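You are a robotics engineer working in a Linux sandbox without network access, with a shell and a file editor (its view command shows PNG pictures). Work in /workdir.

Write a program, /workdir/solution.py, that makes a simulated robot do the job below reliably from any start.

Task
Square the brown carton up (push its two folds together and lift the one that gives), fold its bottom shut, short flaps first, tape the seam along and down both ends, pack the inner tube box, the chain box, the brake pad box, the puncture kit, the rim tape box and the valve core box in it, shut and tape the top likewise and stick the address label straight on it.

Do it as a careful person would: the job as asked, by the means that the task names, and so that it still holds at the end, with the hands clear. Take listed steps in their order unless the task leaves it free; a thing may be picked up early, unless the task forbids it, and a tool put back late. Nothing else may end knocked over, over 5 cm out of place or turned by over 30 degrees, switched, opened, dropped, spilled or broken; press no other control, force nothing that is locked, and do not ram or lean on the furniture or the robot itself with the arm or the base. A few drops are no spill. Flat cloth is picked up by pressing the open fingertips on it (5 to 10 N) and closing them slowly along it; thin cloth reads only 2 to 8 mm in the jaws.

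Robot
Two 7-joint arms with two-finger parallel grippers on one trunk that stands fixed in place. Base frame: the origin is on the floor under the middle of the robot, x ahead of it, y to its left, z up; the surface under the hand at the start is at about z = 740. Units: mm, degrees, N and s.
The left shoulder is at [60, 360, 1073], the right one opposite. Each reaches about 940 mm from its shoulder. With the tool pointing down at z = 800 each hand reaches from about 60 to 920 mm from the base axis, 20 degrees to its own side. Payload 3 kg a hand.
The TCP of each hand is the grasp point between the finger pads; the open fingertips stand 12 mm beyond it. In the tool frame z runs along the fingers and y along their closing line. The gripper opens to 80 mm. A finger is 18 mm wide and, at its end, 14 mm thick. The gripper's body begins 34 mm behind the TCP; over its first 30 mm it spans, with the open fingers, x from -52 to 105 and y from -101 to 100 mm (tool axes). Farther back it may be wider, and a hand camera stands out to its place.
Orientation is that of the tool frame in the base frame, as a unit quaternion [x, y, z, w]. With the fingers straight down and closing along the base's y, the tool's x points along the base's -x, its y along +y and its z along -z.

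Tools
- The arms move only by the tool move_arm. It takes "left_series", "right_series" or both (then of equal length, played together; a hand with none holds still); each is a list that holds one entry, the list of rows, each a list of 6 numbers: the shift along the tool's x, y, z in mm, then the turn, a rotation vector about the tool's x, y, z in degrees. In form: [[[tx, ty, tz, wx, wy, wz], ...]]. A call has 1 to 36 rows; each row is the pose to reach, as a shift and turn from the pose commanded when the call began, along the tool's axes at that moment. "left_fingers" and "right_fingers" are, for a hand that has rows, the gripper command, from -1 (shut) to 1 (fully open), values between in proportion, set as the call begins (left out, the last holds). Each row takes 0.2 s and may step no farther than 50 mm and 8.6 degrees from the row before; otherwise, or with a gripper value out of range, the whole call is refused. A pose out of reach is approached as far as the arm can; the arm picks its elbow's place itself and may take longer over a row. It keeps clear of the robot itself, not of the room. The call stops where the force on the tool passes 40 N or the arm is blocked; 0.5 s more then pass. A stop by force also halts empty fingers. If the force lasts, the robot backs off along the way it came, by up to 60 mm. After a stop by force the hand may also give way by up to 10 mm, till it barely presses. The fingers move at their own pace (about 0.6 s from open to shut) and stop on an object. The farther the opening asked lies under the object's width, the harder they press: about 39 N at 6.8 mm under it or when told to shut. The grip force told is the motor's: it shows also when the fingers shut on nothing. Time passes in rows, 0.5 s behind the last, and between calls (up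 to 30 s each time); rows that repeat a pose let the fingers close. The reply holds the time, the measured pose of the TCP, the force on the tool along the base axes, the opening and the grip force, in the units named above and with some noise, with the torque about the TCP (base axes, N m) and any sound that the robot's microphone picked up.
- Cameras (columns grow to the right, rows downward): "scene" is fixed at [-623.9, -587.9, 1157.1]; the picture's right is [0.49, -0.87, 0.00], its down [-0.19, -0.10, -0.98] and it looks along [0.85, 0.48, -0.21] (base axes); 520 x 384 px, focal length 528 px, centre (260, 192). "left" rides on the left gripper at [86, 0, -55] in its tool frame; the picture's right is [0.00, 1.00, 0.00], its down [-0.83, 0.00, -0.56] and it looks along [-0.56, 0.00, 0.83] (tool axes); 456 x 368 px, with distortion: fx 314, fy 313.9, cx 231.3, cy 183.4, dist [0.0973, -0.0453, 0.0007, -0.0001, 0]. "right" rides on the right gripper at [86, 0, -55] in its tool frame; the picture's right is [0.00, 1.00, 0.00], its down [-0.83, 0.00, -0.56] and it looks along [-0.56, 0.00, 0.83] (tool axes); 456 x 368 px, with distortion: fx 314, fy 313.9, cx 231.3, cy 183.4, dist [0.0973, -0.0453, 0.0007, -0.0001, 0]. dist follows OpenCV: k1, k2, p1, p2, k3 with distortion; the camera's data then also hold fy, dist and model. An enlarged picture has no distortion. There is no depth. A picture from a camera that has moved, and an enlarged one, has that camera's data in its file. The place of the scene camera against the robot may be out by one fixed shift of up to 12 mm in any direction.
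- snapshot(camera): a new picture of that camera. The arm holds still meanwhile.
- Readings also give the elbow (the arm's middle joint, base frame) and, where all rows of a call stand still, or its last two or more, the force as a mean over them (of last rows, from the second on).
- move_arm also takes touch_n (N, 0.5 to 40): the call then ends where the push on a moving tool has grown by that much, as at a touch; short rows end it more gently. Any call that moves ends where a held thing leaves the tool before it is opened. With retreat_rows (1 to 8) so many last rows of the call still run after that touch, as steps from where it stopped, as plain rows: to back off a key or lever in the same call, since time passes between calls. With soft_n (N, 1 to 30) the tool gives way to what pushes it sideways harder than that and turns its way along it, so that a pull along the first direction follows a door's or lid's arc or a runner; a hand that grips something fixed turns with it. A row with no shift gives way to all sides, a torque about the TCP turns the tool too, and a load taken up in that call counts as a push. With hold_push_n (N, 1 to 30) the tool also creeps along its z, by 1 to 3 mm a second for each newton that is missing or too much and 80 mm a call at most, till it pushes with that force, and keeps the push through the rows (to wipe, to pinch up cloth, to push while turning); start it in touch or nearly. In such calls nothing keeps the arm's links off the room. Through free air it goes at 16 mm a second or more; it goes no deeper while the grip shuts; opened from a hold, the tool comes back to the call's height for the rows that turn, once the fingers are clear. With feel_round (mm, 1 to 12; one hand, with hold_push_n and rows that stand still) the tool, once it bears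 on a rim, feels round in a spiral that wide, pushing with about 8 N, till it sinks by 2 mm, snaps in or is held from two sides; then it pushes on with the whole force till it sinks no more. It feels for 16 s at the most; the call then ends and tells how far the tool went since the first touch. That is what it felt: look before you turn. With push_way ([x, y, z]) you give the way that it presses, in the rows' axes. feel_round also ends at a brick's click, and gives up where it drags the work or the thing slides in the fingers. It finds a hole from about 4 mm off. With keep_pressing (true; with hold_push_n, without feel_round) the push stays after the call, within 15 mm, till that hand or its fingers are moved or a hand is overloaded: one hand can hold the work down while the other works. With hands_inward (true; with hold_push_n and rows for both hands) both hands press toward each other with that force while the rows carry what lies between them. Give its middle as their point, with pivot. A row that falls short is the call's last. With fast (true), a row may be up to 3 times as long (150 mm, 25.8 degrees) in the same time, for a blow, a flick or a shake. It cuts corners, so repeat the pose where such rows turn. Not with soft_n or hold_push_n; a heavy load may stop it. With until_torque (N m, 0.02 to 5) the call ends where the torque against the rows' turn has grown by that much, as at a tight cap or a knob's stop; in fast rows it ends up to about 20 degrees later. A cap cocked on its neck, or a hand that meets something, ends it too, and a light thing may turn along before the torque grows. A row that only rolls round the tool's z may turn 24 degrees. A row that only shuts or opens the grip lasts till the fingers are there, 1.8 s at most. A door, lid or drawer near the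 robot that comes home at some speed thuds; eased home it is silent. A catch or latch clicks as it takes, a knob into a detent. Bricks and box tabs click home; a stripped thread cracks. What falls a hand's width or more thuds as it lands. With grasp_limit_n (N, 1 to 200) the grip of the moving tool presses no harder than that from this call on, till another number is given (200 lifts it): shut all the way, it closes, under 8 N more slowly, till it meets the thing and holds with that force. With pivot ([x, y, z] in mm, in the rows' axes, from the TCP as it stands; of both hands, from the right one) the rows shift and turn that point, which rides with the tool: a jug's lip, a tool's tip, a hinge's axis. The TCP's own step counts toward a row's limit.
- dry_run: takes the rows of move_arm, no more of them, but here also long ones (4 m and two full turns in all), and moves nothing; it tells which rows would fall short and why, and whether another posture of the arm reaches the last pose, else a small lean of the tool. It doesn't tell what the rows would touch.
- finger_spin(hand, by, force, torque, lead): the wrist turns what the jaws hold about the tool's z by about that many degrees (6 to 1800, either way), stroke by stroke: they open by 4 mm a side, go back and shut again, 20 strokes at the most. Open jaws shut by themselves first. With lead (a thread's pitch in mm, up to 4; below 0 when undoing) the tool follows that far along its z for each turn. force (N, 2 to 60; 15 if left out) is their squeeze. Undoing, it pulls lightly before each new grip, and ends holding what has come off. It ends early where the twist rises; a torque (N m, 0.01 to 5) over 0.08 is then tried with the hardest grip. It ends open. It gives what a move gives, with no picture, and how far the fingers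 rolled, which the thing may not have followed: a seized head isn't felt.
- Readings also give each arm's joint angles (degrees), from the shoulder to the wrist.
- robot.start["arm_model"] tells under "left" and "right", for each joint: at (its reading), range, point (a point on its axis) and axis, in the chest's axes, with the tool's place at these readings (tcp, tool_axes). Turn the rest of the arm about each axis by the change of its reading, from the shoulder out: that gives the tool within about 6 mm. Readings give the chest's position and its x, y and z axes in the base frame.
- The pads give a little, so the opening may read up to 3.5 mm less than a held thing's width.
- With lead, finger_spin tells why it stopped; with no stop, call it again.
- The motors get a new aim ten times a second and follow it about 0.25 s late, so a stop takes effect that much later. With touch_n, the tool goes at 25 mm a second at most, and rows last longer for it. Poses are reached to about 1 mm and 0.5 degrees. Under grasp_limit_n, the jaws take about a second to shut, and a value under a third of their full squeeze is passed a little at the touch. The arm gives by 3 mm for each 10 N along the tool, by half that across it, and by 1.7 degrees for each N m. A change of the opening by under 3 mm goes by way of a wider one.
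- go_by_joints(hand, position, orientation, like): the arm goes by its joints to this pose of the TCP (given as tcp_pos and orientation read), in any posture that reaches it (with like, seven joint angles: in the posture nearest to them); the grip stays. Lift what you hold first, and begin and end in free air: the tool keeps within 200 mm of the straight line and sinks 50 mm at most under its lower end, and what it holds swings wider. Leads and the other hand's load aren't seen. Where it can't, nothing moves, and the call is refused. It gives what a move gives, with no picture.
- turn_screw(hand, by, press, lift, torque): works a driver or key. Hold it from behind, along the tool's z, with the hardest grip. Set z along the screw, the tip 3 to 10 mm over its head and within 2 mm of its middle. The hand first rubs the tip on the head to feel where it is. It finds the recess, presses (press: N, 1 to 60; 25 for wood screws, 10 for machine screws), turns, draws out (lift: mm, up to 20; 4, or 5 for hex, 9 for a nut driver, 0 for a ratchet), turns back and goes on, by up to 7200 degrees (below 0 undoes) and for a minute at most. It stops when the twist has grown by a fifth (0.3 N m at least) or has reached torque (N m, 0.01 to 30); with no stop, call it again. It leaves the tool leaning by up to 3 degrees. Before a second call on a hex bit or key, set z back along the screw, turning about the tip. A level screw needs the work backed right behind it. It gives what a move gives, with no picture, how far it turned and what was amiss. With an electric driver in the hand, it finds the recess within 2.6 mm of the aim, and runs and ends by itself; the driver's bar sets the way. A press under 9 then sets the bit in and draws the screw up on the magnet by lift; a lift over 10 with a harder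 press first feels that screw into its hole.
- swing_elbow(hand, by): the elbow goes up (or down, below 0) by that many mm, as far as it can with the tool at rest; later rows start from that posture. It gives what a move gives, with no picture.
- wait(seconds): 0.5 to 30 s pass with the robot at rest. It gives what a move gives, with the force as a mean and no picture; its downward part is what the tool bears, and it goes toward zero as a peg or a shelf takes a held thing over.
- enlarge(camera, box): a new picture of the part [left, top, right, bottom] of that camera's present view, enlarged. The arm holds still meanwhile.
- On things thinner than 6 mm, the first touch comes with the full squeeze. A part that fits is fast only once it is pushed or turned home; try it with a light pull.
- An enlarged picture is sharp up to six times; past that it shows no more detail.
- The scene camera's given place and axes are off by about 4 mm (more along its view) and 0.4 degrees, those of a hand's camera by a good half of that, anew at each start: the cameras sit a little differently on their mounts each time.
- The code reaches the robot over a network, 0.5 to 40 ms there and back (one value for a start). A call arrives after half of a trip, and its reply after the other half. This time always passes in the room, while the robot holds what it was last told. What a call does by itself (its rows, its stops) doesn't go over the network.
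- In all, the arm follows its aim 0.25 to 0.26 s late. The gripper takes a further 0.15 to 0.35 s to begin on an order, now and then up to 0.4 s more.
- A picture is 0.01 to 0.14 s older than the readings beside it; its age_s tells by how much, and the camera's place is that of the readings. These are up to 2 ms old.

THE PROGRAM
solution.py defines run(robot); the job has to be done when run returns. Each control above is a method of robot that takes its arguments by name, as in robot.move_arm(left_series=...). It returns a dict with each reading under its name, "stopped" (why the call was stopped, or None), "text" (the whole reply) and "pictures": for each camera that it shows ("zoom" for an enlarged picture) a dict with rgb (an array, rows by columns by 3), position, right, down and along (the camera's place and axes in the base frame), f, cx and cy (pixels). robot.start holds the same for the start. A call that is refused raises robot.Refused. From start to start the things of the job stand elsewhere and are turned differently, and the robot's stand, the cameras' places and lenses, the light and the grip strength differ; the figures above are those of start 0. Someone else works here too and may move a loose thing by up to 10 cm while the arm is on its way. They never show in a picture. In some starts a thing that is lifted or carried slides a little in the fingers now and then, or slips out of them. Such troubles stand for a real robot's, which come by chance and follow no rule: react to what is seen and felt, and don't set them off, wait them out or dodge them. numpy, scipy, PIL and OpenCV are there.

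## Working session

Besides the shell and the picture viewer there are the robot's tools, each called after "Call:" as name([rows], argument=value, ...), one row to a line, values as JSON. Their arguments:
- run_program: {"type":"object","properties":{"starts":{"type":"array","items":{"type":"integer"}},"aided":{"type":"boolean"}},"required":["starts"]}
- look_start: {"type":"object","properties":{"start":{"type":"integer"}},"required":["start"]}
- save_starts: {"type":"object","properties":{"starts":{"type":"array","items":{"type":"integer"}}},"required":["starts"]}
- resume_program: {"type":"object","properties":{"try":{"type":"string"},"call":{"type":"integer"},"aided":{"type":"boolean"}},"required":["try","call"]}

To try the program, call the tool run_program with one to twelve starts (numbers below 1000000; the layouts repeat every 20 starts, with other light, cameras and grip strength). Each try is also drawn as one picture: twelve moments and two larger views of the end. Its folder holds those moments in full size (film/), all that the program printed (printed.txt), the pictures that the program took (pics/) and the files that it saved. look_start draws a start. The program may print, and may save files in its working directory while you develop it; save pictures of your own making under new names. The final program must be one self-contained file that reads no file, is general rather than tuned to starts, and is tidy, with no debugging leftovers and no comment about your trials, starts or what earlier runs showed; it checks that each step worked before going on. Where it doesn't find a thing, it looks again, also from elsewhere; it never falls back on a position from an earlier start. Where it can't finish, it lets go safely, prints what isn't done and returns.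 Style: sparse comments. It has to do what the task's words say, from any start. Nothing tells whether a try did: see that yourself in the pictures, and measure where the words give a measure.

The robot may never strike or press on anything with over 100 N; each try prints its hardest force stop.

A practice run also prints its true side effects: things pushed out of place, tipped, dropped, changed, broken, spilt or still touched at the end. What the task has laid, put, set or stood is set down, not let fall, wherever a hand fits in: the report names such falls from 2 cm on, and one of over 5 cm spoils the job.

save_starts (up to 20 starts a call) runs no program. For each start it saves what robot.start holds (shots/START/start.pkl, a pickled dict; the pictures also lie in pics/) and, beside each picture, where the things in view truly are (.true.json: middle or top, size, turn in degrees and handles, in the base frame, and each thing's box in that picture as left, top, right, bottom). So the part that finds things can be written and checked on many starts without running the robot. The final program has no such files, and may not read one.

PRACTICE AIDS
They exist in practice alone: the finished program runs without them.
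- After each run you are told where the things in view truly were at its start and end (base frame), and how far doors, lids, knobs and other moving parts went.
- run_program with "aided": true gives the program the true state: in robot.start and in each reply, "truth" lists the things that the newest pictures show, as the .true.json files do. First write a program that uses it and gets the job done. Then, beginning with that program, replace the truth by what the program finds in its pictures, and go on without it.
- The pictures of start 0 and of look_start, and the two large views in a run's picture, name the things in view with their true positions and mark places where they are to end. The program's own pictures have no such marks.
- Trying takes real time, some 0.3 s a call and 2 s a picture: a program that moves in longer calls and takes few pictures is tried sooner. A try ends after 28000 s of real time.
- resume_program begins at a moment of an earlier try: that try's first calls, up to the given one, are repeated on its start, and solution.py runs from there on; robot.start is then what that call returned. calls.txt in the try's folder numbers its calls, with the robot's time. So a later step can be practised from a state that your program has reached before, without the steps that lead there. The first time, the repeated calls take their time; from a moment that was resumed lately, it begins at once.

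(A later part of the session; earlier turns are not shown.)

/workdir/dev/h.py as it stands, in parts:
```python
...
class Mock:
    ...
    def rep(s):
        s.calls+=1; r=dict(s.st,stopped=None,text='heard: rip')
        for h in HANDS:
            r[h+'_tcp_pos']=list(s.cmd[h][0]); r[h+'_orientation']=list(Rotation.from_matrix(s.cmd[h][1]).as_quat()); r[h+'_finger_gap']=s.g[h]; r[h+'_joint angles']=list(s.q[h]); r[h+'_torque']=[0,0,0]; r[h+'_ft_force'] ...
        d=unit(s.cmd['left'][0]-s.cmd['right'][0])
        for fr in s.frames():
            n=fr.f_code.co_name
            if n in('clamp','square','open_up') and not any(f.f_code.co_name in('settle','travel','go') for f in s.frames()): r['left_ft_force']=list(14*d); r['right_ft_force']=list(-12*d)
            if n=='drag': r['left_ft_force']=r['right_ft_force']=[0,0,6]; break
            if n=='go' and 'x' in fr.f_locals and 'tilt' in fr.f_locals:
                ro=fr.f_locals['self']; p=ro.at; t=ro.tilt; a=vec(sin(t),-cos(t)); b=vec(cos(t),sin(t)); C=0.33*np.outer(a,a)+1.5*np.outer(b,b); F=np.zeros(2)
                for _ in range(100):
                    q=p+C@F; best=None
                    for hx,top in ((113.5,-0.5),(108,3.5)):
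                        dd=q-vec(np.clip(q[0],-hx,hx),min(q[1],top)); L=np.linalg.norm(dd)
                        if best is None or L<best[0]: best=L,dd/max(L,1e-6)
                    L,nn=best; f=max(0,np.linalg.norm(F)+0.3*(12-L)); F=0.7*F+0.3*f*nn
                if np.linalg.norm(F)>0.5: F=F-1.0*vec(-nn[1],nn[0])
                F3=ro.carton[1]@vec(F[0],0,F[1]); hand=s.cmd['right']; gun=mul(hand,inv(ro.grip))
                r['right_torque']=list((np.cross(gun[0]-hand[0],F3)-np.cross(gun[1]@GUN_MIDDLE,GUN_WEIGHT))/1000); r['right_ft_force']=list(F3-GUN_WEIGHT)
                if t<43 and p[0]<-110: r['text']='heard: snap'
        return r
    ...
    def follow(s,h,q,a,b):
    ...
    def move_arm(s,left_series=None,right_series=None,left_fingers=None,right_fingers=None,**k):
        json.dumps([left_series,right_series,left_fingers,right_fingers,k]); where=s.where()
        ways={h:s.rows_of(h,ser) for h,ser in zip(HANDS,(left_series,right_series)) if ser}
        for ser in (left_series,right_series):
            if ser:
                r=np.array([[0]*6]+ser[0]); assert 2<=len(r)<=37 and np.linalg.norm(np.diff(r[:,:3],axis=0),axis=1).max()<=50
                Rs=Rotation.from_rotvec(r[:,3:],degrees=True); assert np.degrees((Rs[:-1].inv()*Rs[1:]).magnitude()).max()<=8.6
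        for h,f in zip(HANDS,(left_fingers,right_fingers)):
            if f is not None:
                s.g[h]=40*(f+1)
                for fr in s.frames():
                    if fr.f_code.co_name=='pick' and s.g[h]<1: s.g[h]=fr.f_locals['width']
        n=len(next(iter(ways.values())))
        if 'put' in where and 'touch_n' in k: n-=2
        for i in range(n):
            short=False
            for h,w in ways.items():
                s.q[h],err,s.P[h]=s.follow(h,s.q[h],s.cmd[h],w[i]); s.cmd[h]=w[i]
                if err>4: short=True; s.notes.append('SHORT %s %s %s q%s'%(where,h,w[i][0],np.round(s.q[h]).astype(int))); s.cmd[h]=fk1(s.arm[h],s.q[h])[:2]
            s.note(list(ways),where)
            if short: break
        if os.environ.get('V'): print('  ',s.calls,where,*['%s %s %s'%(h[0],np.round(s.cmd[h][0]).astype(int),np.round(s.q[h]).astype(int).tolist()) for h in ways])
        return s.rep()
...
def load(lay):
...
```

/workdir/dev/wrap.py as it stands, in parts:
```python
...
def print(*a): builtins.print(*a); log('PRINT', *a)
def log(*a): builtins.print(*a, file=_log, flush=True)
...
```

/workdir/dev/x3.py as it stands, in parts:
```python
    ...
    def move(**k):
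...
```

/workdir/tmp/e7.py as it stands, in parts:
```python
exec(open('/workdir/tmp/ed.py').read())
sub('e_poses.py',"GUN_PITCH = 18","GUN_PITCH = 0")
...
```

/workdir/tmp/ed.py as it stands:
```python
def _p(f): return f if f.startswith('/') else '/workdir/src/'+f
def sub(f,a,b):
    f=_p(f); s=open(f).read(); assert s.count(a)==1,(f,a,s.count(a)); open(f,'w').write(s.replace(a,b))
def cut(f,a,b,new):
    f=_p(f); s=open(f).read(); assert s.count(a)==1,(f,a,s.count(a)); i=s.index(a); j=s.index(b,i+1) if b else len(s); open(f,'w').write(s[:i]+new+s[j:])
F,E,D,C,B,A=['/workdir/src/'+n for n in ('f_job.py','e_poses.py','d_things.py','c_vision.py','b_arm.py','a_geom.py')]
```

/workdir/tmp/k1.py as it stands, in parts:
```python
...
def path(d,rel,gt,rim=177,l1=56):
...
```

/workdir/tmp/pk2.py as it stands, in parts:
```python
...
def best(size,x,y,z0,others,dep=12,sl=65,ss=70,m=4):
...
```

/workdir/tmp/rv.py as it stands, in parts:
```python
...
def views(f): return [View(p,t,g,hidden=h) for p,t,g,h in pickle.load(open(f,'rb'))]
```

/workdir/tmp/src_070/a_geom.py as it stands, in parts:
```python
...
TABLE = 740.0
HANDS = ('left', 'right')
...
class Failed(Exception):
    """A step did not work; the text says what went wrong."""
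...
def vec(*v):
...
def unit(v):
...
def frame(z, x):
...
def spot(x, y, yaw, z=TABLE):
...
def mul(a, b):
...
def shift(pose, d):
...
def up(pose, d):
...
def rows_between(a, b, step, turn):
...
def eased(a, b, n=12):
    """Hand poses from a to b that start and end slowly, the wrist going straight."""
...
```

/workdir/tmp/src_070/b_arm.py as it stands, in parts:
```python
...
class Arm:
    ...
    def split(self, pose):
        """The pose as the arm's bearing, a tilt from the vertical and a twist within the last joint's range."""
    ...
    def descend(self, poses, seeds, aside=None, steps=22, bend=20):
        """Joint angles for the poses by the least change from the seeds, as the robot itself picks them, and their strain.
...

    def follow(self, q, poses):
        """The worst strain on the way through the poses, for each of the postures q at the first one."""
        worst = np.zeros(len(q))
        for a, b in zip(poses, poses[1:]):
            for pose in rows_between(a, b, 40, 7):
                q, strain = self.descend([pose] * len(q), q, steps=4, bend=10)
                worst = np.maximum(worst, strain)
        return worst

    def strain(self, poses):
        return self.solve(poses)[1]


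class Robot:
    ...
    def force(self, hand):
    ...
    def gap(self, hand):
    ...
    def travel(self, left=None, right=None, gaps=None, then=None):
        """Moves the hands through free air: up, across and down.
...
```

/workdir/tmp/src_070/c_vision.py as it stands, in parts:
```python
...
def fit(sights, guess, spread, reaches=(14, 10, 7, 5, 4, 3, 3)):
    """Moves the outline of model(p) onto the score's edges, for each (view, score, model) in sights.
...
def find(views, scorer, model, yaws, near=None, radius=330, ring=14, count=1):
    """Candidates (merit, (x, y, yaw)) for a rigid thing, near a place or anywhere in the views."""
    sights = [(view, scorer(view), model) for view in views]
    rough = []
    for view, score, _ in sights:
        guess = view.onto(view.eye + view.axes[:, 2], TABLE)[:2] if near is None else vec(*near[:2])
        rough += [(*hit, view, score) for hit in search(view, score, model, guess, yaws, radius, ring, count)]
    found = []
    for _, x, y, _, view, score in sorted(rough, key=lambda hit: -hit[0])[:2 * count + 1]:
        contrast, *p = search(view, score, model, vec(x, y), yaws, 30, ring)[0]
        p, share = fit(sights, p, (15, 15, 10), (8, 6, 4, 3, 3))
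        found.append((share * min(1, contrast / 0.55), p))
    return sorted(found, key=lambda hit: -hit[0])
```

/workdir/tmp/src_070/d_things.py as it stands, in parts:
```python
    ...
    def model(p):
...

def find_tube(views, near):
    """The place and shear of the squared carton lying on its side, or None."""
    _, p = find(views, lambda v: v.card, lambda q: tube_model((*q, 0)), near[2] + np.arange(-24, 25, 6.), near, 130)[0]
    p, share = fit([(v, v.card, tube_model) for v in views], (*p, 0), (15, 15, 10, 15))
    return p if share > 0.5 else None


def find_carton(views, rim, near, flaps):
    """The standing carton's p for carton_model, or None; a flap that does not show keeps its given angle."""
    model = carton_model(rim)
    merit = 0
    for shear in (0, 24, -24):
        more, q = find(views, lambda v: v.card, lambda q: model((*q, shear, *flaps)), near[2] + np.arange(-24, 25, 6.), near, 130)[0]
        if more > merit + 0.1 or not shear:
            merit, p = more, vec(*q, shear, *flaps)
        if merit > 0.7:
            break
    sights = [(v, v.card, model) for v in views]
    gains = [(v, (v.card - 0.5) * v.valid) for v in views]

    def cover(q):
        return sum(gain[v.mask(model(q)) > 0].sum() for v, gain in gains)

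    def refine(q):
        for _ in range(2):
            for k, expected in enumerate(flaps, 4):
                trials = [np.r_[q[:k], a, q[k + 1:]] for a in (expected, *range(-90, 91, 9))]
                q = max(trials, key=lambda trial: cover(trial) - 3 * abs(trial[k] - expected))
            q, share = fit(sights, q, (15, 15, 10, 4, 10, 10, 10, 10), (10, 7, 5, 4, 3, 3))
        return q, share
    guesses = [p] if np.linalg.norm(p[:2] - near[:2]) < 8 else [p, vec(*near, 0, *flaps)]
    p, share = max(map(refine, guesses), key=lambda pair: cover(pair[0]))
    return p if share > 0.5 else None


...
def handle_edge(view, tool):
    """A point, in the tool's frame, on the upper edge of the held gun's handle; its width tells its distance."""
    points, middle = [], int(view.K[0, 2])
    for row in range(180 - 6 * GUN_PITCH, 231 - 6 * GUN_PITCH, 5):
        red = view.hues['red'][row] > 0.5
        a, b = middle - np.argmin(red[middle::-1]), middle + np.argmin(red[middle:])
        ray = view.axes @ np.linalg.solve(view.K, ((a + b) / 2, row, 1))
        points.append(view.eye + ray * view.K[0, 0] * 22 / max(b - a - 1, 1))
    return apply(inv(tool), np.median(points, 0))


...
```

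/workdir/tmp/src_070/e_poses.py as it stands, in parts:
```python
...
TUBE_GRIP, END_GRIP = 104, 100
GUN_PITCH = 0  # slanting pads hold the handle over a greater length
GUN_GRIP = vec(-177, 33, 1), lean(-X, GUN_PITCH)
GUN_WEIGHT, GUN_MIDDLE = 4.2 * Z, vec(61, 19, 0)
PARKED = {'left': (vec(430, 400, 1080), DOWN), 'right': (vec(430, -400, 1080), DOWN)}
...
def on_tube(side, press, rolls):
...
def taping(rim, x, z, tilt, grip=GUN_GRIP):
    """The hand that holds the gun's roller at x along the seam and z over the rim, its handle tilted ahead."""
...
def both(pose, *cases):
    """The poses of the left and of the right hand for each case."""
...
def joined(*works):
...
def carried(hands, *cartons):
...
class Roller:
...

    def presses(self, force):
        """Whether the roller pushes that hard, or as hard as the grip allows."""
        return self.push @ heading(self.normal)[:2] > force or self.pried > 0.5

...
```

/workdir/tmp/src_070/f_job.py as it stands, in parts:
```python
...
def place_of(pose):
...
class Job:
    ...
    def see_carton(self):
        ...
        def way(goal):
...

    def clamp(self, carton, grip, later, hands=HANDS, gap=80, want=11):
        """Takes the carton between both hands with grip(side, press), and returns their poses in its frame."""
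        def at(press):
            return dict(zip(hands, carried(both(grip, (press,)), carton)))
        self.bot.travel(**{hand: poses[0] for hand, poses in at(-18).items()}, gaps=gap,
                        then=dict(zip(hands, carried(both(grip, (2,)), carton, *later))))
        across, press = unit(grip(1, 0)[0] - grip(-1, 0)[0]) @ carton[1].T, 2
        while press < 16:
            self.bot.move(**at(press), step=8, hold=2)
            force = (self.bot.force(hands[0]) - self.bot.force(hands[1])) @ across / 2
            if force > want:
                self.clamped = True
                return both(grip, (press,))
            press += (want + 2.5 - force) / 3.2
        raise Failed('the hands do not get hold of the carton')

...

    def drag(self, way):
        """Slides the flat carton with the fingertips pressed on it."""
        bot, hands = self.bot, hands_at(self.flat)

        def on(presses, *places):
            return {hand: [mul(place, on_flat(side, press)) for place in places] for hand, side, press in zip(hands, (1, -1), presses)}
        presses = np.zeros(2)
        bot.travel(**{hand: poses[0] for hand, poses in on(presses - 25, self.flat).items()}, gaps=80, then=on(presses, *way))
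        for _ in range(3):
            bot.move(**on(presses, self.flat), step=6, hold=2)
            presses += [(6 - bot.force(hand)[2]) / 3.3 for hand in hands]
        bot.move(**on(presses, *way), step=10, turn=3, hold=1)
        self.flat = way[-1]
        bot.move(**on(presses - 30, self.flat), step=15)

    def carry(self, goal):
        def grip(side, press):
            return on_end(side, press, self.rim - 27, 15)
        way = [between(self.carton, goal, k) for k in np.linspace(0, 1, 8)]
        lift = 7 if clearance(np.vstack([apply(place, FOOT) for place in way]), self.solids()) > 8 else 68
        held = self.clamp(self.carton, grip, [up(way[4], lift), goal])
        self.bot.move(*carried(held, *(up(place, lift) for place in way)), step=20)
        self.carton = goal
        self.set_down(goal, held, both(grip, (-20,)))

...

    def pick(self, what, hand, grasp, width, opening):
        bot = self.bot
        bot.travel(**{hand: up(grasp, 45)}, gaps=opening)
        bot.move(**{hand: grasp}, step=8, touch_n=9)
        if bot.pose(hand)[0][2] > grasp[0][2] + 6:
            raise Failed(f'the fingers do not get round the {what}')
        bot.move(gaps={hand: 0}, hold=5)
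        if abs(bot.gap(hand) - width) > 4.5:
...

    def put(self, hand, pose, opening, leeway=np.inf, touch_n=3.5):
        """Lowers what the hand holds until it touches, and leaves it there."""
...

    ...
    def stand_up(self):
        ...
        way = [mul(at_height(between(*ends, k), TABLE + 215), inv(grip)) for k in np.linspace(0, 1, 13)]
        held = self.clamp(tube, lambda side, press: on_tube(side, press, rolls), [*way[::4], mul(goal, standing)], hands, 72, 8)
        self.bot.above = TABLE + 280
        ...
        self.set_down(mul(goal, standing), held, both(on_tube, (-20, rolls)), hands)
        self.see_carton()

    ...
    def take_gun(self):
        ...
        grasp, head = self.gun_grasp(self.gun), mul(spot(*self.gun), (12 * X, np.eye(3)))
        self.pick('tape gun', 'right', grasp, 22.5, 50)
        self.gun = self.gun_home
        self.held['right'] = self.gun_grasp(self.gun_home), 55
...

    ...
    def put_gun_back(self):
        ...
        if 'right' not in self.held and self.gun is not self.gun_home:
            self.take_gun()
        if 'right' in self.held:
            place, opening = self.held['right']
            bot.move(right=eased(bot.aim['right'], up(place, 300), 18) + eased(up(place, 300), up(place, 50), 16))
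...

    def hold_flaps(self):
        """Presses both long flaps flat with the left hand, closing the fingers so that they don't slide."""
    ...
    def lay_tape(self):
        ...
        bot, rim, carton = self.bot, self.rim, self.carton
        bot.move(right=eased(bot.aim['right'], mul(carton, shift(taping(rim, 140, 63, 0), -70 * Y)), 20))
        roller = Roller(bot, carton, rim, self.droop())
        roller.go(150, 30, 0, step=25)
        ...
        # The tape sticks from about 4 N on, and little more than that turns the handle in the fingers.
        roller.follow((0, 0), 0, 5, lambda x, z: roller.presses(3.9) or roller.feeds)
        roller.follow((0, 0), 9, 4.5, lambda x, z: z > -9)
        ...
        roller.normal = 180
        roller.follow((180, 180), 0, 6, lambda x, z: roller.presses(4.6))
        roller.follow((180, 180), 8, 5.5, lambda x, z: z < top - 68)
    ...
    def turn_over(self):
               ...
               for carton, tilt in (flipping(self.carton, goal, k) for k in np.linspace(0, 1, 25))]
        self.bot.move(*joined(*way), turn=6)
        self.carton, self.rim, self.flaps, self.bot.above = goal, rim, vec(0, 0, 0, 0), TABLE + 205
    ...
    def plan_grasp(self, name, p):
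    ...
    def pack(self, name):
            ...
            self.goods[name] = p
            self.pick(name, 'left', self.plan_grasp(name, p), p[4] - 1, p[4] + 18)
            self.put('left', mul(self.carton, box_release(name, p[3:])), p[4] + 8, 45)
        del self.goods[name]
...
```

View /workdir/tmp/m.png

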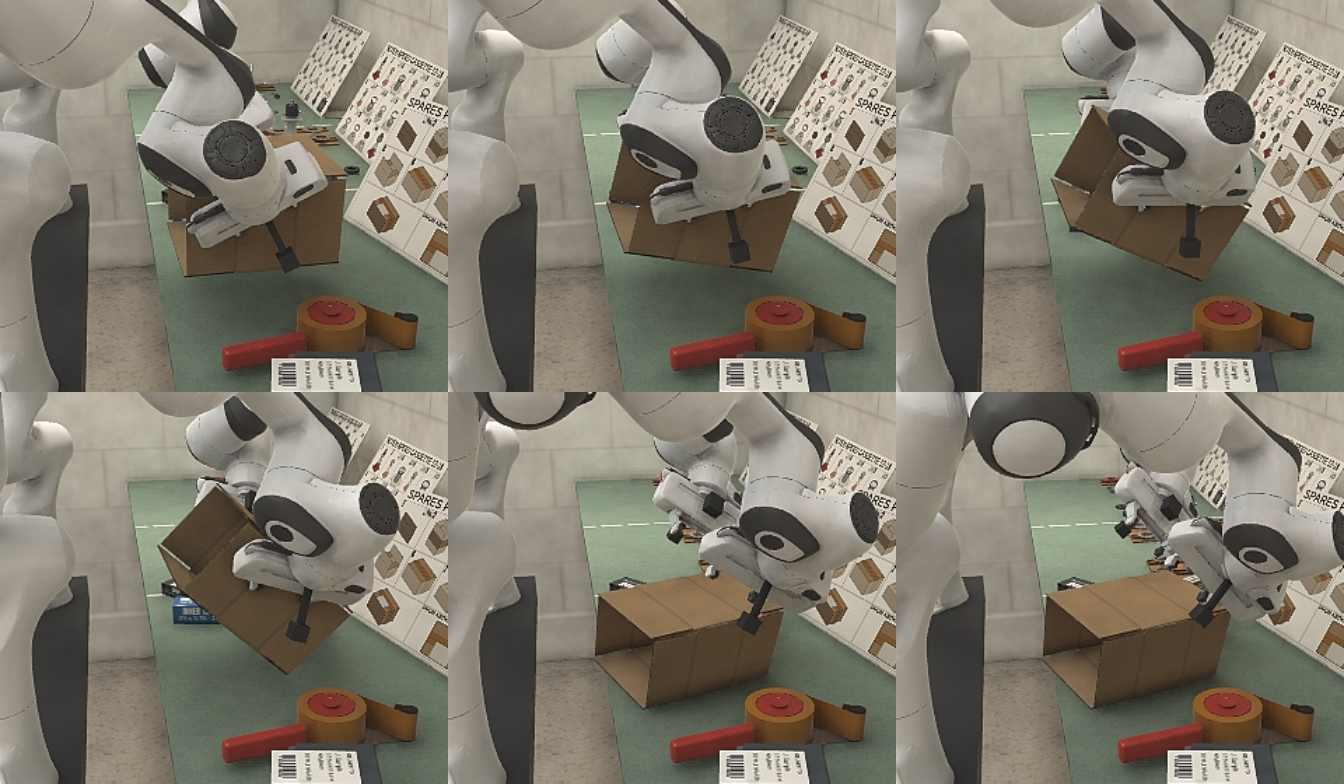

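```bash
cd /workdir; cat > tmp/e1.py <<'EOF'
exec(open('/workdir/tmp/ed.py').read())
sub(E,"GUN_PITCH = 0  #","GUN_PITCH = 8  #")
sub(E,"vec(-177, 33, 1)","vec(-168, 33, 1)")
sub(E,"vec(61, 19, 0)","vec(52, 19, 0)")
sub(D,"range(180 - 6 * GUN_PITCH, 231 - 6 * GUN_PITCH, 5)","range(170, 231, 5)")
cut(F,"    def pick(self","    def put(self",'''    def reach(self, what, hand, grasp, opening):
        bot = self.bot
        bot.travel(**{hand: up(grasp, 45)}, gaps=opening)
        bot.move(**{hand: grasp}, step=8, touch_n=9)
        if bot.pose(hand)[0][2] > grasp[0][2] + 6:
            raise Failed(f'the fingers do not get round the {what}')

    def grip(self, what, hand, width, opening):
        self.bot.move(gaps={hand: 0}, hold=5)
        if abs(self.bot.gap(hand) - width) > 4.5:
            self.bot.move(gaps={hand: opening}, hold=3)
            raise Failed(f'the {what} is not in the hand')

''')
sub(F,"""        self.pick('tape gun', 'right', grasp, 22.5, 50)
""","""        self.reach('tape gun', 'right', shift(grasp, -9 * head[1][:, 0]), 50)
        # With a finger set against the tape roll, the handle does not twist so easily.
        bot.move(gaps={'right': 30}, hold=2)
        bot.move(right=shift(grasp, 4 * head[1][:, 0]), step=5)
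        self.grip('tape gun', 'right', 22.5, 50)
        grasp, head = (shift(pose, 4 * head[1][:, 0]) for pose in (grasp, head))
""")
sub(F,"""            self.pick(name, 'left', self.plan_grasp(name, p), p[4] - 1, p[4] + 18)
""","""            grasp = self.plan_grasp(name, p)
            self.reach(name, 'left', grasp, p[4] + 18)
            self.grip(name, 'left', p[4] - 1, p[4] + 18)
            self.held['left'] = grasp, p[4] + 18
""")
sub(F,"""        bot.move(right=eased(bot.aim['right'], mul(carton, shift(taping(rim, 140, 63, 0), -70 * Y)), 20))
""","""        bot.move(right=eased(bot.aim['right'], mul(carton, shift(taping(rim, 160, 63, 0), -70 * Y)), 20))
        self.hold_flaps()
""")
sub(F,"""            self.take_gun()
            self.hold_flaps()
""","""            self.take_gun()
""")
sub(F,"lambda x, z: roller.presses(3.9) or roller.feeds)","lambda x, z: roller.feeds or roller.presses(4.4, 1.2))")
sub(F,"roller.presses(4.6))","roller.presses(4.6, 0.5))")
sub(E,"def presses(self, force):","def presses(self, force, pried):")
sub(E,"> force or self.pried > 0.5","> force or self.pried > pried")
# clamp
cut(F,"    def clamp(self","    def drag(self",'''    def squeeze(self):
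        """The force with which the hands press toward each other."""
        bot = self.bot
        return (bot.force('left') - bot.force('right')) @ unit(bot.aim['left'][0] - bot.aim['right'][0]) / 2

    def clamp(self, carton, grip, later, hands=HANDS, gap=80, lift=0):
        """Takes the carton between both hands with grip(side, press), and returns their poses in its frame."""
        def at(press, dz=0):
            return dict(zip(hands, carried(both(grip, (press,)), up(carton, dz))))
        self.bot.travel(**{hand: poses[0] for hand, poses in at(-18).items()}, gaps=gap,
                        then=dict(zip(hands, carried(both(grip, (2,)), carton, *later))))
        press, dz = 2, 0
        while press < 16:
            self.bot.move(**at(press, dz), step=8, hold=2)
            self.clamped = self.squeeze() > 4
            if self.squeeze() < 11:
                press += (13.5 - self.squeeze()) / 3.2
            elif dz < lift:
                dz = lift
            else:
                return both(grip, (press,))
        raise Failed('the hands do not get hold of the carton')

    def bear(self, *ways, **options):
        """Moves the hands that hold the carton."""
        self.bot.move(*ways, **options)
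        if self.squeeze() < 2.5:
            self.clamped = False
            raise Failed('the carton has slipped out of the hands')

    def set_down(self, place, held, clear):
        self.bot.move(*carried(held, up(place, 7)), step=20)
        self.bot.move(*carried(held, place), step=3, hold=1)
        self.clamped = False
        self.bot.move(*carried(clear, place), step=7)

''')
sub(F,"self.bot.move(*carried(held, *(up(place, lift) for place in way)), step=20)","self.bear(*carried(held, *(up(place, lift) for place in way)), step=20)")
sub(F,"self.bot.move(*joined(*way), turn=6)","self.bear(*joined(*way), turn=6)")
cut(F,"        held = self.clamp(tube,","        self.see_carton()",'''        held = self.clamp(tube, lambda side, press: on_tube(side, press, rolls), [*way[::4], mul(goal, standing)], hands, 72, 20)[::order]
        self.bot.above = TABLE + 280
        self.bear(*carried(held, *way), step=25, turn=5)
        self.carton = goal
        self.set_down(mul(goal, standing), held, both(on_tube, (-20, rolls))[::order])
''')
cut(B,"    def follow(self, q, poses):","    def strain(",'''    def follow(self, q, poses):
        """The worst strain on the way through the poses, for each of the postures q at the first one."""
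        worst = np.zeros(len(q))
        for a, b in zip(poses, poses[1:]):
            for pose in rows_between(a, b, 40, 7):
                before, (q, strain) = q, self.descend([pose] * len(q), q, steps=4, bend=10)
                # A shoulder that has to swing round fast pulls the hand off its path.
                worst = np.maximum(worst, strain + np.maximum(np.abs(q - before)[:, 0] - 9, 0) ** 2 / 2)
        return worst

''')
cut(D,"def find_tube(","def find_carton(",'''def find_sheared(views, model, near):
    """The place and shear at which the model of a carton with yielding corners matches best."""
    merit = 0
    for shear in (0, 24, -24):
        more, q = find(views, lambda v: v.card, lambda q: model((*q, shear)), near[2] + np.arange(-24, 25, 6.), near, 130)[0]
        if more > merit + 0.1 or not shear:
            merit, p = more, vec(*q, shear)
        if merit > 0.7:
            break
    return p


def find_tube(views, near):
    """The place and shear of the squared carton lying on its side, or None."""
    p, share = fit([(v, v.card, tube_model) for v in views], find_sheared(views, tube_model, near), (15, 15, 10, 15))
    return p if share > 0.5 else None


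''')
cut(D,"    merit = 0\n    for shear in (0, 24, -24):\n        more, q = find(views, lambda v: v.card, lambda q: model((*q, shear, *flaps))","    sights = ","    p = vec(*find_sheared(views, lambda q: model((*q, *flaps)), near), *flaps)\n")
EOF
python3 tmp/e1.py; sed -i "s/co_name=='pick' and/co_name=='grip' and/; s/if n in('clamp','square','open_up') and/if n in('clamp','square','bear') and/" dev/h.py; cat tmp/ck.py; cat > tmp/a4.py <<'EOF'
exec(open('/workdir/tmp/ck.py').read())
import glob
for f in sorted(glob.glob('/workdir/runs/067_start25/v*_tube.pkl')+glob.glob('/workdir/runs/067_start32/v*_tube.pkl')):
    vs=views(f); n=int(f.split('/v')[-1][:3]); d=f.rsplit('/',1)[0]
    line=[l for l in open(d+'/log.txt') if l.startswith('  %d find_tube'%n)][0]
    ck=pickle.load(open(d+'/ck01.pkl','rb')); near=place_of(mul(ck['job']['flat'],spot(0,-80,0,0)))
    print(f[14:],line.strip()[:150],'\n    ->',find_tube(vs,near))
EOF
python3 tmp/a4.py
```

```text
exec(open('/workdir/tmp/rv.py').read())
class Dummy: pass
def loadck(run,i):
    ck=pickle.load(open(f'/workdir/runs/{run}/ck{i:02d}.pkl','rb'))
    st=dict(ck['start'])
    for h in HANDS:
        st[h+'_tcp_pos']=ck['bot']['aim'][h][0]; st[h+'_orientation']=Rotation.from_matrix(ck['bot']['aim'][h][1]).as_quat(); st[h+'_ft_force']=[0,0,0]
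    d=Dummy(); d.start=st; job=Job(d); job.__dict__.update(ck['job']); job.bot.__dict__.update(ck['bot']); return job
067_start25/v034_tube.pkl 34 find_tube  None  0.2s 
    -> [ 617.4   36.  -102.1  -25.4]
067_start32/v044_tube.pkl 44 find_tube  None  0.2s 
    -> None
067_start32/v047_tube.pkl 47 find_tube  None  0.2s 
    -> [ 412.2 -107.6   16.   -11.9]
067_start32/v050_tube.pkl 50 find_tube  [ 412.8 -112.    16.4  -10.2] err [ 2.8 -7. ] 0.4 C[410.0, -105.0, 742.0] y-74.0 t0 bbf=0 btf=0 bw=102.2 lbf=1.3 ltf=0 lw=77.8 rtf=-0 rw 
    -> [ 412.8 -112.    16.5  -10.2]
067_start32/v053_tube.pkl 53 find_tube  None  0.2s 
    -> None
```

```bash
cd /workdir; cat src/c_vision.py | sed -n 1,218p; sed -n 1,104p src/d_things.py
```

```text
# ---------------------------------------------------------------- vision

CAMERA_AT = vec(86, 0, -55)
CAMERA_ALONG = unit(vec(-0.5614, 0, 0.8275))
MAT_TINT = vec(-0.12, -0.11)
CARD_TINT = vec(0.31, -0.18)


def camera_pose(target, side, tilt, distance):
    """The hand pose that looks at `target` from the direction `side`, `tilt` off the vertical."""
    along = -Z * cos(tilt) - side * sin(tilt)
    down = Z * -sin(tilt) + side * cos(tilt)
    world = np.column_stack([np.cross(-down, along), -down, along])
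    R = world @ np.column_stack([Y, np.cross(CAMERA_ALONG, Y), CAMERA_ALONG]).T
    return target - along * distance - R @ CAMERA_AT, R


def ramp(v, low, high):
    return np.clip((v - low) / (high - low), 0, 1).astype(np.float32)


def fill(shape, outlines):
    mask = np.zeros(shape, np.uint8)
    for points in outlines:
        points = np.round(np.clip(points, -2e4, 2e4) * 16).astype(np.int32)
        cv2.fillConvexPoly(mask, cv2.convexHull(points), 1, shift=4)
    return mask


def sample(image, uv, border=0.0):
    uv = np.clip(uv, -9999, 9999).astype(np.float32)
    return cv2.remap(image, uv[..., 0], uv[..., 1], cv2.INTER_LINEAR,
                     borderMode=cv2.BORDER_CONSTANT, borderValue=border)


class View:
    """A picture without distortion, with its colours taken relative to the bench mat."""

    def __init__(self, picture, tool, gap, hidden=()):
        self.K = np.array([[picture['f'], 0, picture['cx']],
                           [0, picture.get('fy', picture['f']), picture['cy']], [0, 0, 1]])
        self.eye = vec(*picture['position'])
        self.axes = np.column_stack([picture['right'], picture['down'], picture['along']])
        dist = vec(*picture.get('dist', [0] * 5))
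        self.rgb = cv2.undistort(np.ascontiguousarray(picture['rgb']), self.K, dist)
        self.shape = self.rgb.shape[:2]
        fingers = [apply(tool, block((-14, 13), (s * (gap / 2 - 2), s * (gap / 2 + 24)), (-34, 14)))
                   for s in (1, -1)]
        inside = cv2.undistort(np.full(self.shape, 255, np.uint8), self.K, dist) > 250
        self.valid = (inside & (self.mask(fingers + list(hidden)) == 0)).astype(np.float32)

        log = np.log(cv2.GaussianBlur(self.rgb.astype(np.float32), (0, 0), 0.7) + 6)
        tint = log[..., [0, 2]] - log[..., 1:2]
        light = log.mean(2)
        grey = self.mask([apply(tool, block((-4, 8), (s * (gap / 2 + 4), s * (gap / 2 + 12)), (-25, 6)))
                          for s in (1, -1)])
        mat = np.median(tint[grey > 0], 0) + MAT_TINT
        for radius in (0.09, 0.07, 0.05, 0.05):
            is_mat = (np.linalg.norm(tint - mat, axis=2) < radius) & (self.valid > 0)
            if is_mat.sum() > 2000:
                mat = np.median(tint[is_mat], 0)
        tint[np.median(self.rgb, 2) > 247] = mat - MAT_TINT
        self.red, self.blue = np.moveaxis((tint - mat).astype(np.float32), 2, 0)
        light -= np.median(light[is_mat] if is_mat.any() else light)
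        weight = is_mat.astype(np.float32)
        self.light = light - cv2.blur(light * weight, (91, 91)) / (cv2.blur(weight, (91, 91)) + 0.02)

    def project(self, points):
        q = (points - self.eye) @ self.axes
        return q[..., :2] / np.maximum(q[..., 2:], 5) * self.K.diagonal()[:2] + self.K[:2, 2]

    def mask(self, parts):
        return fill(self.shape, [self.project(p) for p in parts
                                 if ((p - self.eye) @ self.axes[:, 2]).min() > 5])

    def onto(self, points, z):
        """Where the rays through these points meet the level z."""
        d = points - self.eye
        return self.eye + d * (z - self.eye[2]) / np.minimum(d[..., 2:], -1)

    def values(self, image, points):
        """The image's values at those of the points that are in sight."""
        uv = self.project(np.asarray(points, float))[None]
        return sample(image, uv)[sample(self.valid, uv) > 0.99]

    def hues(self):
        r, b = self.red, self.blue
        return {'blue': ramp(b - r, 0.1, 0.25) * ramp(b, 0.1, 0.2),
                'red': ramp(r + b, 0.3, 0.45) * ramp(r - b, 0.15, 0.3),
                'green': ramp(-r, 0.05, 0.12) * ramp(-b, 0.03, 0.08),
                'yellow': ramp(-b - r, 0.1, 0.25) * ramp(r, 0.05, 0.12)}

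    def card(self):
        along = (self.red * CARD_TINT[0] + self.blue * CARD_TINT[1]) / (CARD_TINT @ CARD_TINT)
        across = np.abs(self.red * CARD_TINT[1] - self.blue * CARD_TINT[0]) / np.linalg.norm(CARD_TINT)
        return ramp(along, 0.25, 0.8) * ramp(across / np.maximum(along, 1), 0.22, 0.14)

    def thing(self):
        return np.maximum(ramp(np.hypot(self.red, self.blue), 0.05, 0.13), ramp(self.light, 0.25, 0.4))

    def grey(self):
        return ramp(np.hypot(self.red + MAT_TINT[0], self.blue + MAT_TINT[1]), 0.13, 0.07)

    def white(self):
        return self.grey * ramp(self.light, 0.15, 0.4)


def search(view, score, model, guess, yaws, radius, ring=14, count=1):
    """The best places (contrast, x, y, yaw) for the outline of model((x, y, yaw)) near a guess."""
    parts = model((*guess, yaws[0]))
    z = np.mean([p[:, 2].mean() for p in parts])
    extent = min(np.linalg.norm(view.onto(np.vstack(parts), z)[:, :2] - guess, axis=1).max(), 500)
    step = np.clip(extent / 25, 3.5, 8)
    half = int((extent + 2 * ring) / step)
    n = half + int(radius / step)
    a, b = np.meshgrid(*[np.arange(-n, n + 1) * step] * 2)
    uv = view.project(np.dstack([a + guess[0], b + guess[1], np.full_like(a, z)]))
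    plan = sample((score - 0.5) * view.valid, uv)
    kernel = cv2.getStructuringElement(cv2.MORPH_ELLIPSE, (2 * round(ring / step) + 1,) * 2)
    maps = []
    for yaw in yaws:
        outlines = [(view.onto(p, z)[:, :2] - guess) / step + half for p in model((*guess, yaw))]
        inner = fill((2 * half + 1,) * 2, outlines).astype(np.float32)
        outer = cv2.dilate(inner, kernel) - inner
        maps.append(cv2.matchTemplate(plan, inner / inner.sum() - outer / outer.sum(), cv2.TM_CCORR))
    best, which = np.max(maps, 0), np.argmax(maps, 0)
    found = []
    for _ in range(count):
        i, j = np.unravel_index(best.argmax(), best.shape)
        found.append((best[i, j], guess[0] + (j - n + half) * step, guess[1] + (i - n + half) * step,
                      yaws[which[i, j]]))
        best[max(i - 11, 0):i + 12, max(j - 11, 0):j + 12] = -1
    return found


def outline_points(view, parts):
    """Points on the outline of convex parts, as (corner, next corner, share, pixel, outward normal)."""
    uv = view.project(np.vstack(parts))
    first, second, share, start = [], [], [], 0
    for part in parts:
        hull = start + cv2.convexHull(uv[start:start + len(part)].astype(np.float32), returnPoints=False).ravel()
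        for a, b in zip(hull, np.roll(hull, -1)):
            n = int(min(np.linalg.norm(uv[b] - uv[a]) / 4 + 0.3, 150))
            first += [a] * n
            second += [b] * n
            share += [(k + 0.5) / n for k in range(n)]
        start += len(part)
    first, second, share = np.array(first, int), np.array(second, int), np.array(share)[:, None]
    edge = uv[second] - uv[first]
    normal = edge[:, ::-1] * (1, -1) / np.linalg.norm(edge, axis=1, keepdims=True)
    pixel = uv[first] + share * edge
    covered = view.mask(parts).astype(np.float32)
    keep = np.ones(len(pixel), bool)
    for d in (-3, 2, 5) if len(pixel) else ():
        probe = (pixel + d * normal)[None]
        keep &= (sample(view.valid, probe)[0] > 0.99) & ((d < 0) | (sample(covered, probe)[0] < 0.5))
    return first[keep], second[keep], share[keep], pixel[keep], normal[keep]


def fit(sights, guess, spread, reaches=(14, 10, 7, 5, 4, 3, 3)):
    """Moves the outline of model(p) onto the score's edges, for each (view, score, model) in sights.

    Returns p and the share of the visible outline that lies on an edge. Blur may swell the outline evenly."""
    p = np.array(guess, float)
    prior = 1 / np.square([*spread, 0.7])
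    nudges = np.diag(np.minimum(spread, 5) / 5)
    for reach in reaches:
        offsets = np.arange(-reach - 2.75, reach + 3, 0.5)
        where = offsets[6:-5] - 0.25
        shapes, J, gaps, strength = {}, [], [], []
        for view, score, model in sights:
            if model not in shapes:
                shapes[model] = model(p), np.array([np.vstack(model(p + e)) for e in nudges])
            parts, nudged = shapes[model]
            first, second, share, pixel, normal = outline_points(view, parts)
            if not len(pixel):
                continue
            line = pixel[:, None] + offsets[:, None] * normal[:, None]
            total = np.pad(np.cumsum(sample(score, line), 1), ((0, 0), (1, 0)))
            drop = (2 * total[:, 6:-6] - total[:, :-12] - total[:, 12:]) / 6
            drop *= sample(view.valid, line)[:, 11:] > 0.99
            k = np.argmax(drop * (1 - 0.35 * (where / reach) ** 2), 1)
            gaps.append(where[k])
            strength.append(drop[np.arange(len(k)), k])
            moved = (view.project(nudged) - view.project(np.vstack(parts))) / nudges.diagonal()[:, None, None]
            J.append(((moved[:, first] * (1 - share) + moved[:, second] * share) * normal).sum(2).T)
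        if not J:
            return p, 0.0
        gaps, strength = np.concatenate(gaps), np.concatenate(strength)
        J = np.column_stack([np.vstack(J), np.ones(len(gaps))])
        move, pull = np.zeros(len(prior)), prior * np.append(guess - p, 0.7)
        for scale in (reach, reach / 2, reach / 3):
            w = 0.2 * ramp(strength, 0.2, 0.5) / (1 + ((gaps - J @ move) / scale) ** 2) ** 2
            move = np.linalg.solve(J.T @ (J * w[:, None]) + np.diag(prior), J.T @ (w * gaps) + pull)
        p += move[:-1]
    return p, np.sum((np.abs(gaps - J @ move) < 2.5) & (strength > 0.3)) / max(len(gaps), 25)


def find(views, scorer, model, yaws, near=None, radius=330, ring=14, count=1):
    """Candidates (merit, (x, y, yaw)) for a rigid thing, near a place or anywhere in the views."""
    sights = [(view, scorer(view), model) for view in views]
    rough = []
    for view, score, _ in sights:
        guess = view.onto(view.eye + view.axes[:, 2], TABLE)[:2] if near is None else vec(*near[:2])
        rough += [(*hit, view, score) for hit in search(view, score, model, guess, yaws, radius, ring, count)]
    found = []
    for _, x, y, _, view, score in sorted(rough, key=lambda hit: -hit[0])[:2 * count + 1]:
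        contrast, *p = search(view, score, model, vec(x, y), yaws, 30, ring)[0]
        p, share = fit(sights, p, (15, 15, 10), (8, 6, 4, 3, 3))
        found.append((share * min(1, contrast / 0.55), p))
    return sorted(found, key=lambda hit: -hit[0])


# ---------------------------------------------------------------- the things of the job

GOODS = {  # size (long, wide, high) and hue, in the order of packing
    'puncture kit': ((75, 40, 22), 'green'),
    'rim tape box': ((50, 50, 24), 'yellow'),
    'valve core box': ((50, 34, 24), None),
    'brake pad box': ((78, 36, 30), 'red'),
    'inner tube box': ((115, 50, 42), 'blue'),
    'chain box': ((95, 55, 28), None),
}
LABEL_Z = TABLE + 75
GUN_Z = TABLE + 30
RIM_BOTTOM_UP, RIM_UPRIGHT = 177, 101
HINGE = {'long': (Y, 75, 0, 76, 3.5), 'short': (X, 110, -4, 72, 1)}  # outward, offset, drop, length, face


def rigid(*parts, z=TABLE):
    return lambda p: [apply(spot(*p[:3], z), part) for part in parts]


# The flat carton's origin is the middle of its lower long wall; x runs toward the top flaps.
flat_model = rigid(np.vstack([block((-127, 127), (-259,), (4, 12)), block((-127, 127), (-42,), (12,))]),
                   block((-127, 127), (-108, 108), (0, 3.5)),
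                   np.vstack([block((-122, 122), (108,), (3, 7)), block((-122, 122), (-40,), (12,))]))
# The gun's origin is its roller; only the red handle and hub are modelled.
GUN_RED = block((-294, -163), (19.5, 41), (-13, 13)), disc(-105, 57, 37, (24,))
gun_model = rigid(*GUN_RED, z=GUN_Z)
LABEL = block((-57, 57), (-38, 38), (0,))
leaflet_model = rigid(np.vstack([block((0,), (-210, 210), (0,)), block((80,), (-210, 210), (110,))]))


def box_model(size):
    return rigid(block((-size[0] / 2, size[0] / 2), (-size[1] / 2, size[1] / 2), (0, size[2])))


def box_score(hue):
    def score(view):
        other = [v for name, v in view.hues.items() if name != hue] + [view.card * (hue not in ('yellow', 'red'))]
        return view.thing * (1 - cv2.medianBlur(np.max(other, 0), 5))
    return score


def red_score(view):
    return view.hues['red']


def flap_frame(kind, side, rim, a):
    """Hinge point, outward, along the flap and out of its outer face, for a flap folded inward by a."""
    axis, offset, drop = HINGE[kind][:3]
    out = side * axis
    return out * offset + (rim + drop) * Z, out, Z * cos(a) - out * sin(a), out * cos(a) + Z * sin(a)


FLAPS = (('short', 1), ('short', -1), ('long', 1), ('long', -1))


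def carton_model(rim):
    """The standing carton for p = (x, y, yaw, shear, the four angles of its upper FLAPS); x runs along the seam."""
    def model(p):
        parts = [block((-113.5, 113.5), (-78.5, 78.5), (1, rim - 1))]
        for (kind, side), a in zip(FLAPS, p[4:]):
            hinge, out, along, face = flap_frame(kind, side, rim, a)
            half = 108 if kind == 'long' else 73
            parts.append(hinge + block((-half, half), (0, HINGE[kind][3]), (0, 3.5)) @ [skew(Z) @ out, along, face])
        shear = np.array([[1, 0, 0], [sin(p[3]), 1, 0], [0, 0, 1]])
        return [apply(spot(*p[:3]), part @ shear) for part in parts]
    return model


def tube_model(p):
    """The squared carton lying on its long wall, for p = (x, y, yaw, shear)."""
    ends = [(s * 113.5 + z * sin(p[3]), z * cos(p[3])) for s in (1, -1) for z in (0, 157)]
    return [apply(spot(*p[:3]), [(x, y, z) for x in (-125, 125) for y, z in ends])]


def find_box(views, name, free, near=None, tumbled=False):
    """A box on the bench as (x, y, yaw, long, wide, high), among the places that `free` accepts, or None."""
    (a, b, c), hue = GOODS[name]
    best = 0.6, None
    for bias, size in ((1, (a, b, c)), (0.93, (a, c, b)), (0.87, (b, c, a)))[:3 if tumbled else 1]:
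        model = box_model(size)
        for merit, p in find(views, box_score(hue), model, np.arange(0, 180, 12.), near, 330 if near is None else 240, 9, 3):
            if hue:
                inside = [(v.hues[hue], v.mask(model(p)) * v.valid > 0) for v in views]
                merit *= 0.72 + 0.28 * ramp(max(h[m].sum() / max(m.sum(), 300) for h, m in inside), 0, 0.3)
            if merit * bias > best[0] and free(p):
                best = merit * bias, vec(*p, *size)
    return best[1]


def find_flat(views, near=None):
    """The place of the flat carton; the slit between its upper flaps tells the two ends apart."""
    merit, p = find(views, lambda v: v.card, flat_model, np.arange(0, 180, 6.), near)[0]
    turned = vec(*apply(spot(*p), (0, -150, 0))[:2], p[2] - 180)

    def slit(q):
        lines = [[v.values(v.light, apply(spot(*q), block((-110, -90, -70, 70, 90, 110), (y,), (12,))))
                  for y in range(-47, -32)] for v in views]
        return min([np.ptp([np.mean(s) for s in line]) * -1 for line in lines if min(map(len, line)) > 2] + [0])
    p, share = fit([(v, v.card, flat_model) for v in views], min(p, turned, key=slit), (9, 9, 5), (6, 4, 3))
    return p if min(merit, share) > 0.45 else None
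```

View /workdir/runs/067_start32/v044_tube.png

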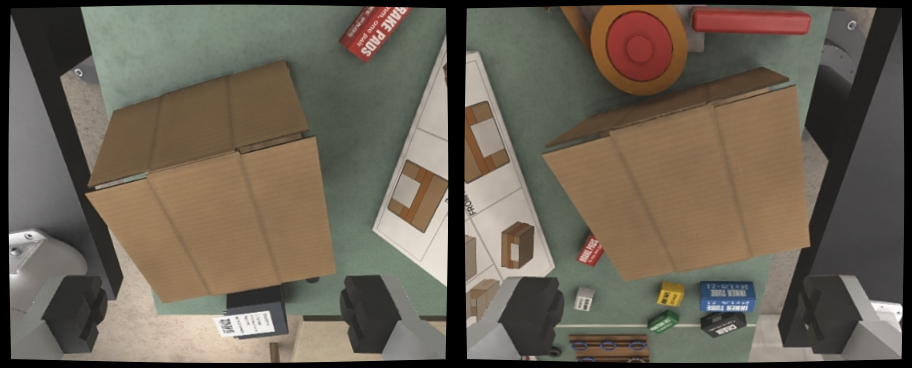

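```bash
cd /workdir; ls; wc -l src/*; cat dev/b.py
```

```text
dev
pics
runs
shots
solution.py
src
start0
tmp
  156 src/a_geom.py
  301 src/b_arm.py
  218 src/c_vision.py
  198 src/d_things.py
  189 src/e_poses.py
  766 src/f_job.py
   12 src/z_run.py
 1840 total
"""b.py [final] [last=N] [v=N] [from=TRY:STEP] [x=file]"""
import sys,glob,base64,pickle
o=dict((a.split('=')+[''])[:2] for a in sys.argv[1:])
src=''.join(open(f).read() for f in sorted(glob.glob('/workdir/src/[a-z]_*.py')))
if 'final' not in o:
    res=''
    if 'from' in o:
        t,i=o['from'].split(':'); d=glob.glob('/workdir/runs/%s*'%t); assert len(d)==1,d
        raw=open('%s/ck%02d.pkl'%(d[0],int(i)),'rb').read(); res=base64.b64encode(raw).decode(); print('try',d[0].split('/')[-1],'call',pickle.loads(raw)['n'])
    src+='\nRESUME=%r\nLAST=%s\nVERBOSE=%s\n'%(res,o.get('last',99),o.get('v',1))+open('/workdir/dev/wrap.py').read()
    if 'x' in o: src+=open(o['x']).read()
open('/workdir/solution.py','w').write(src); compile(src,'s','exec')
```

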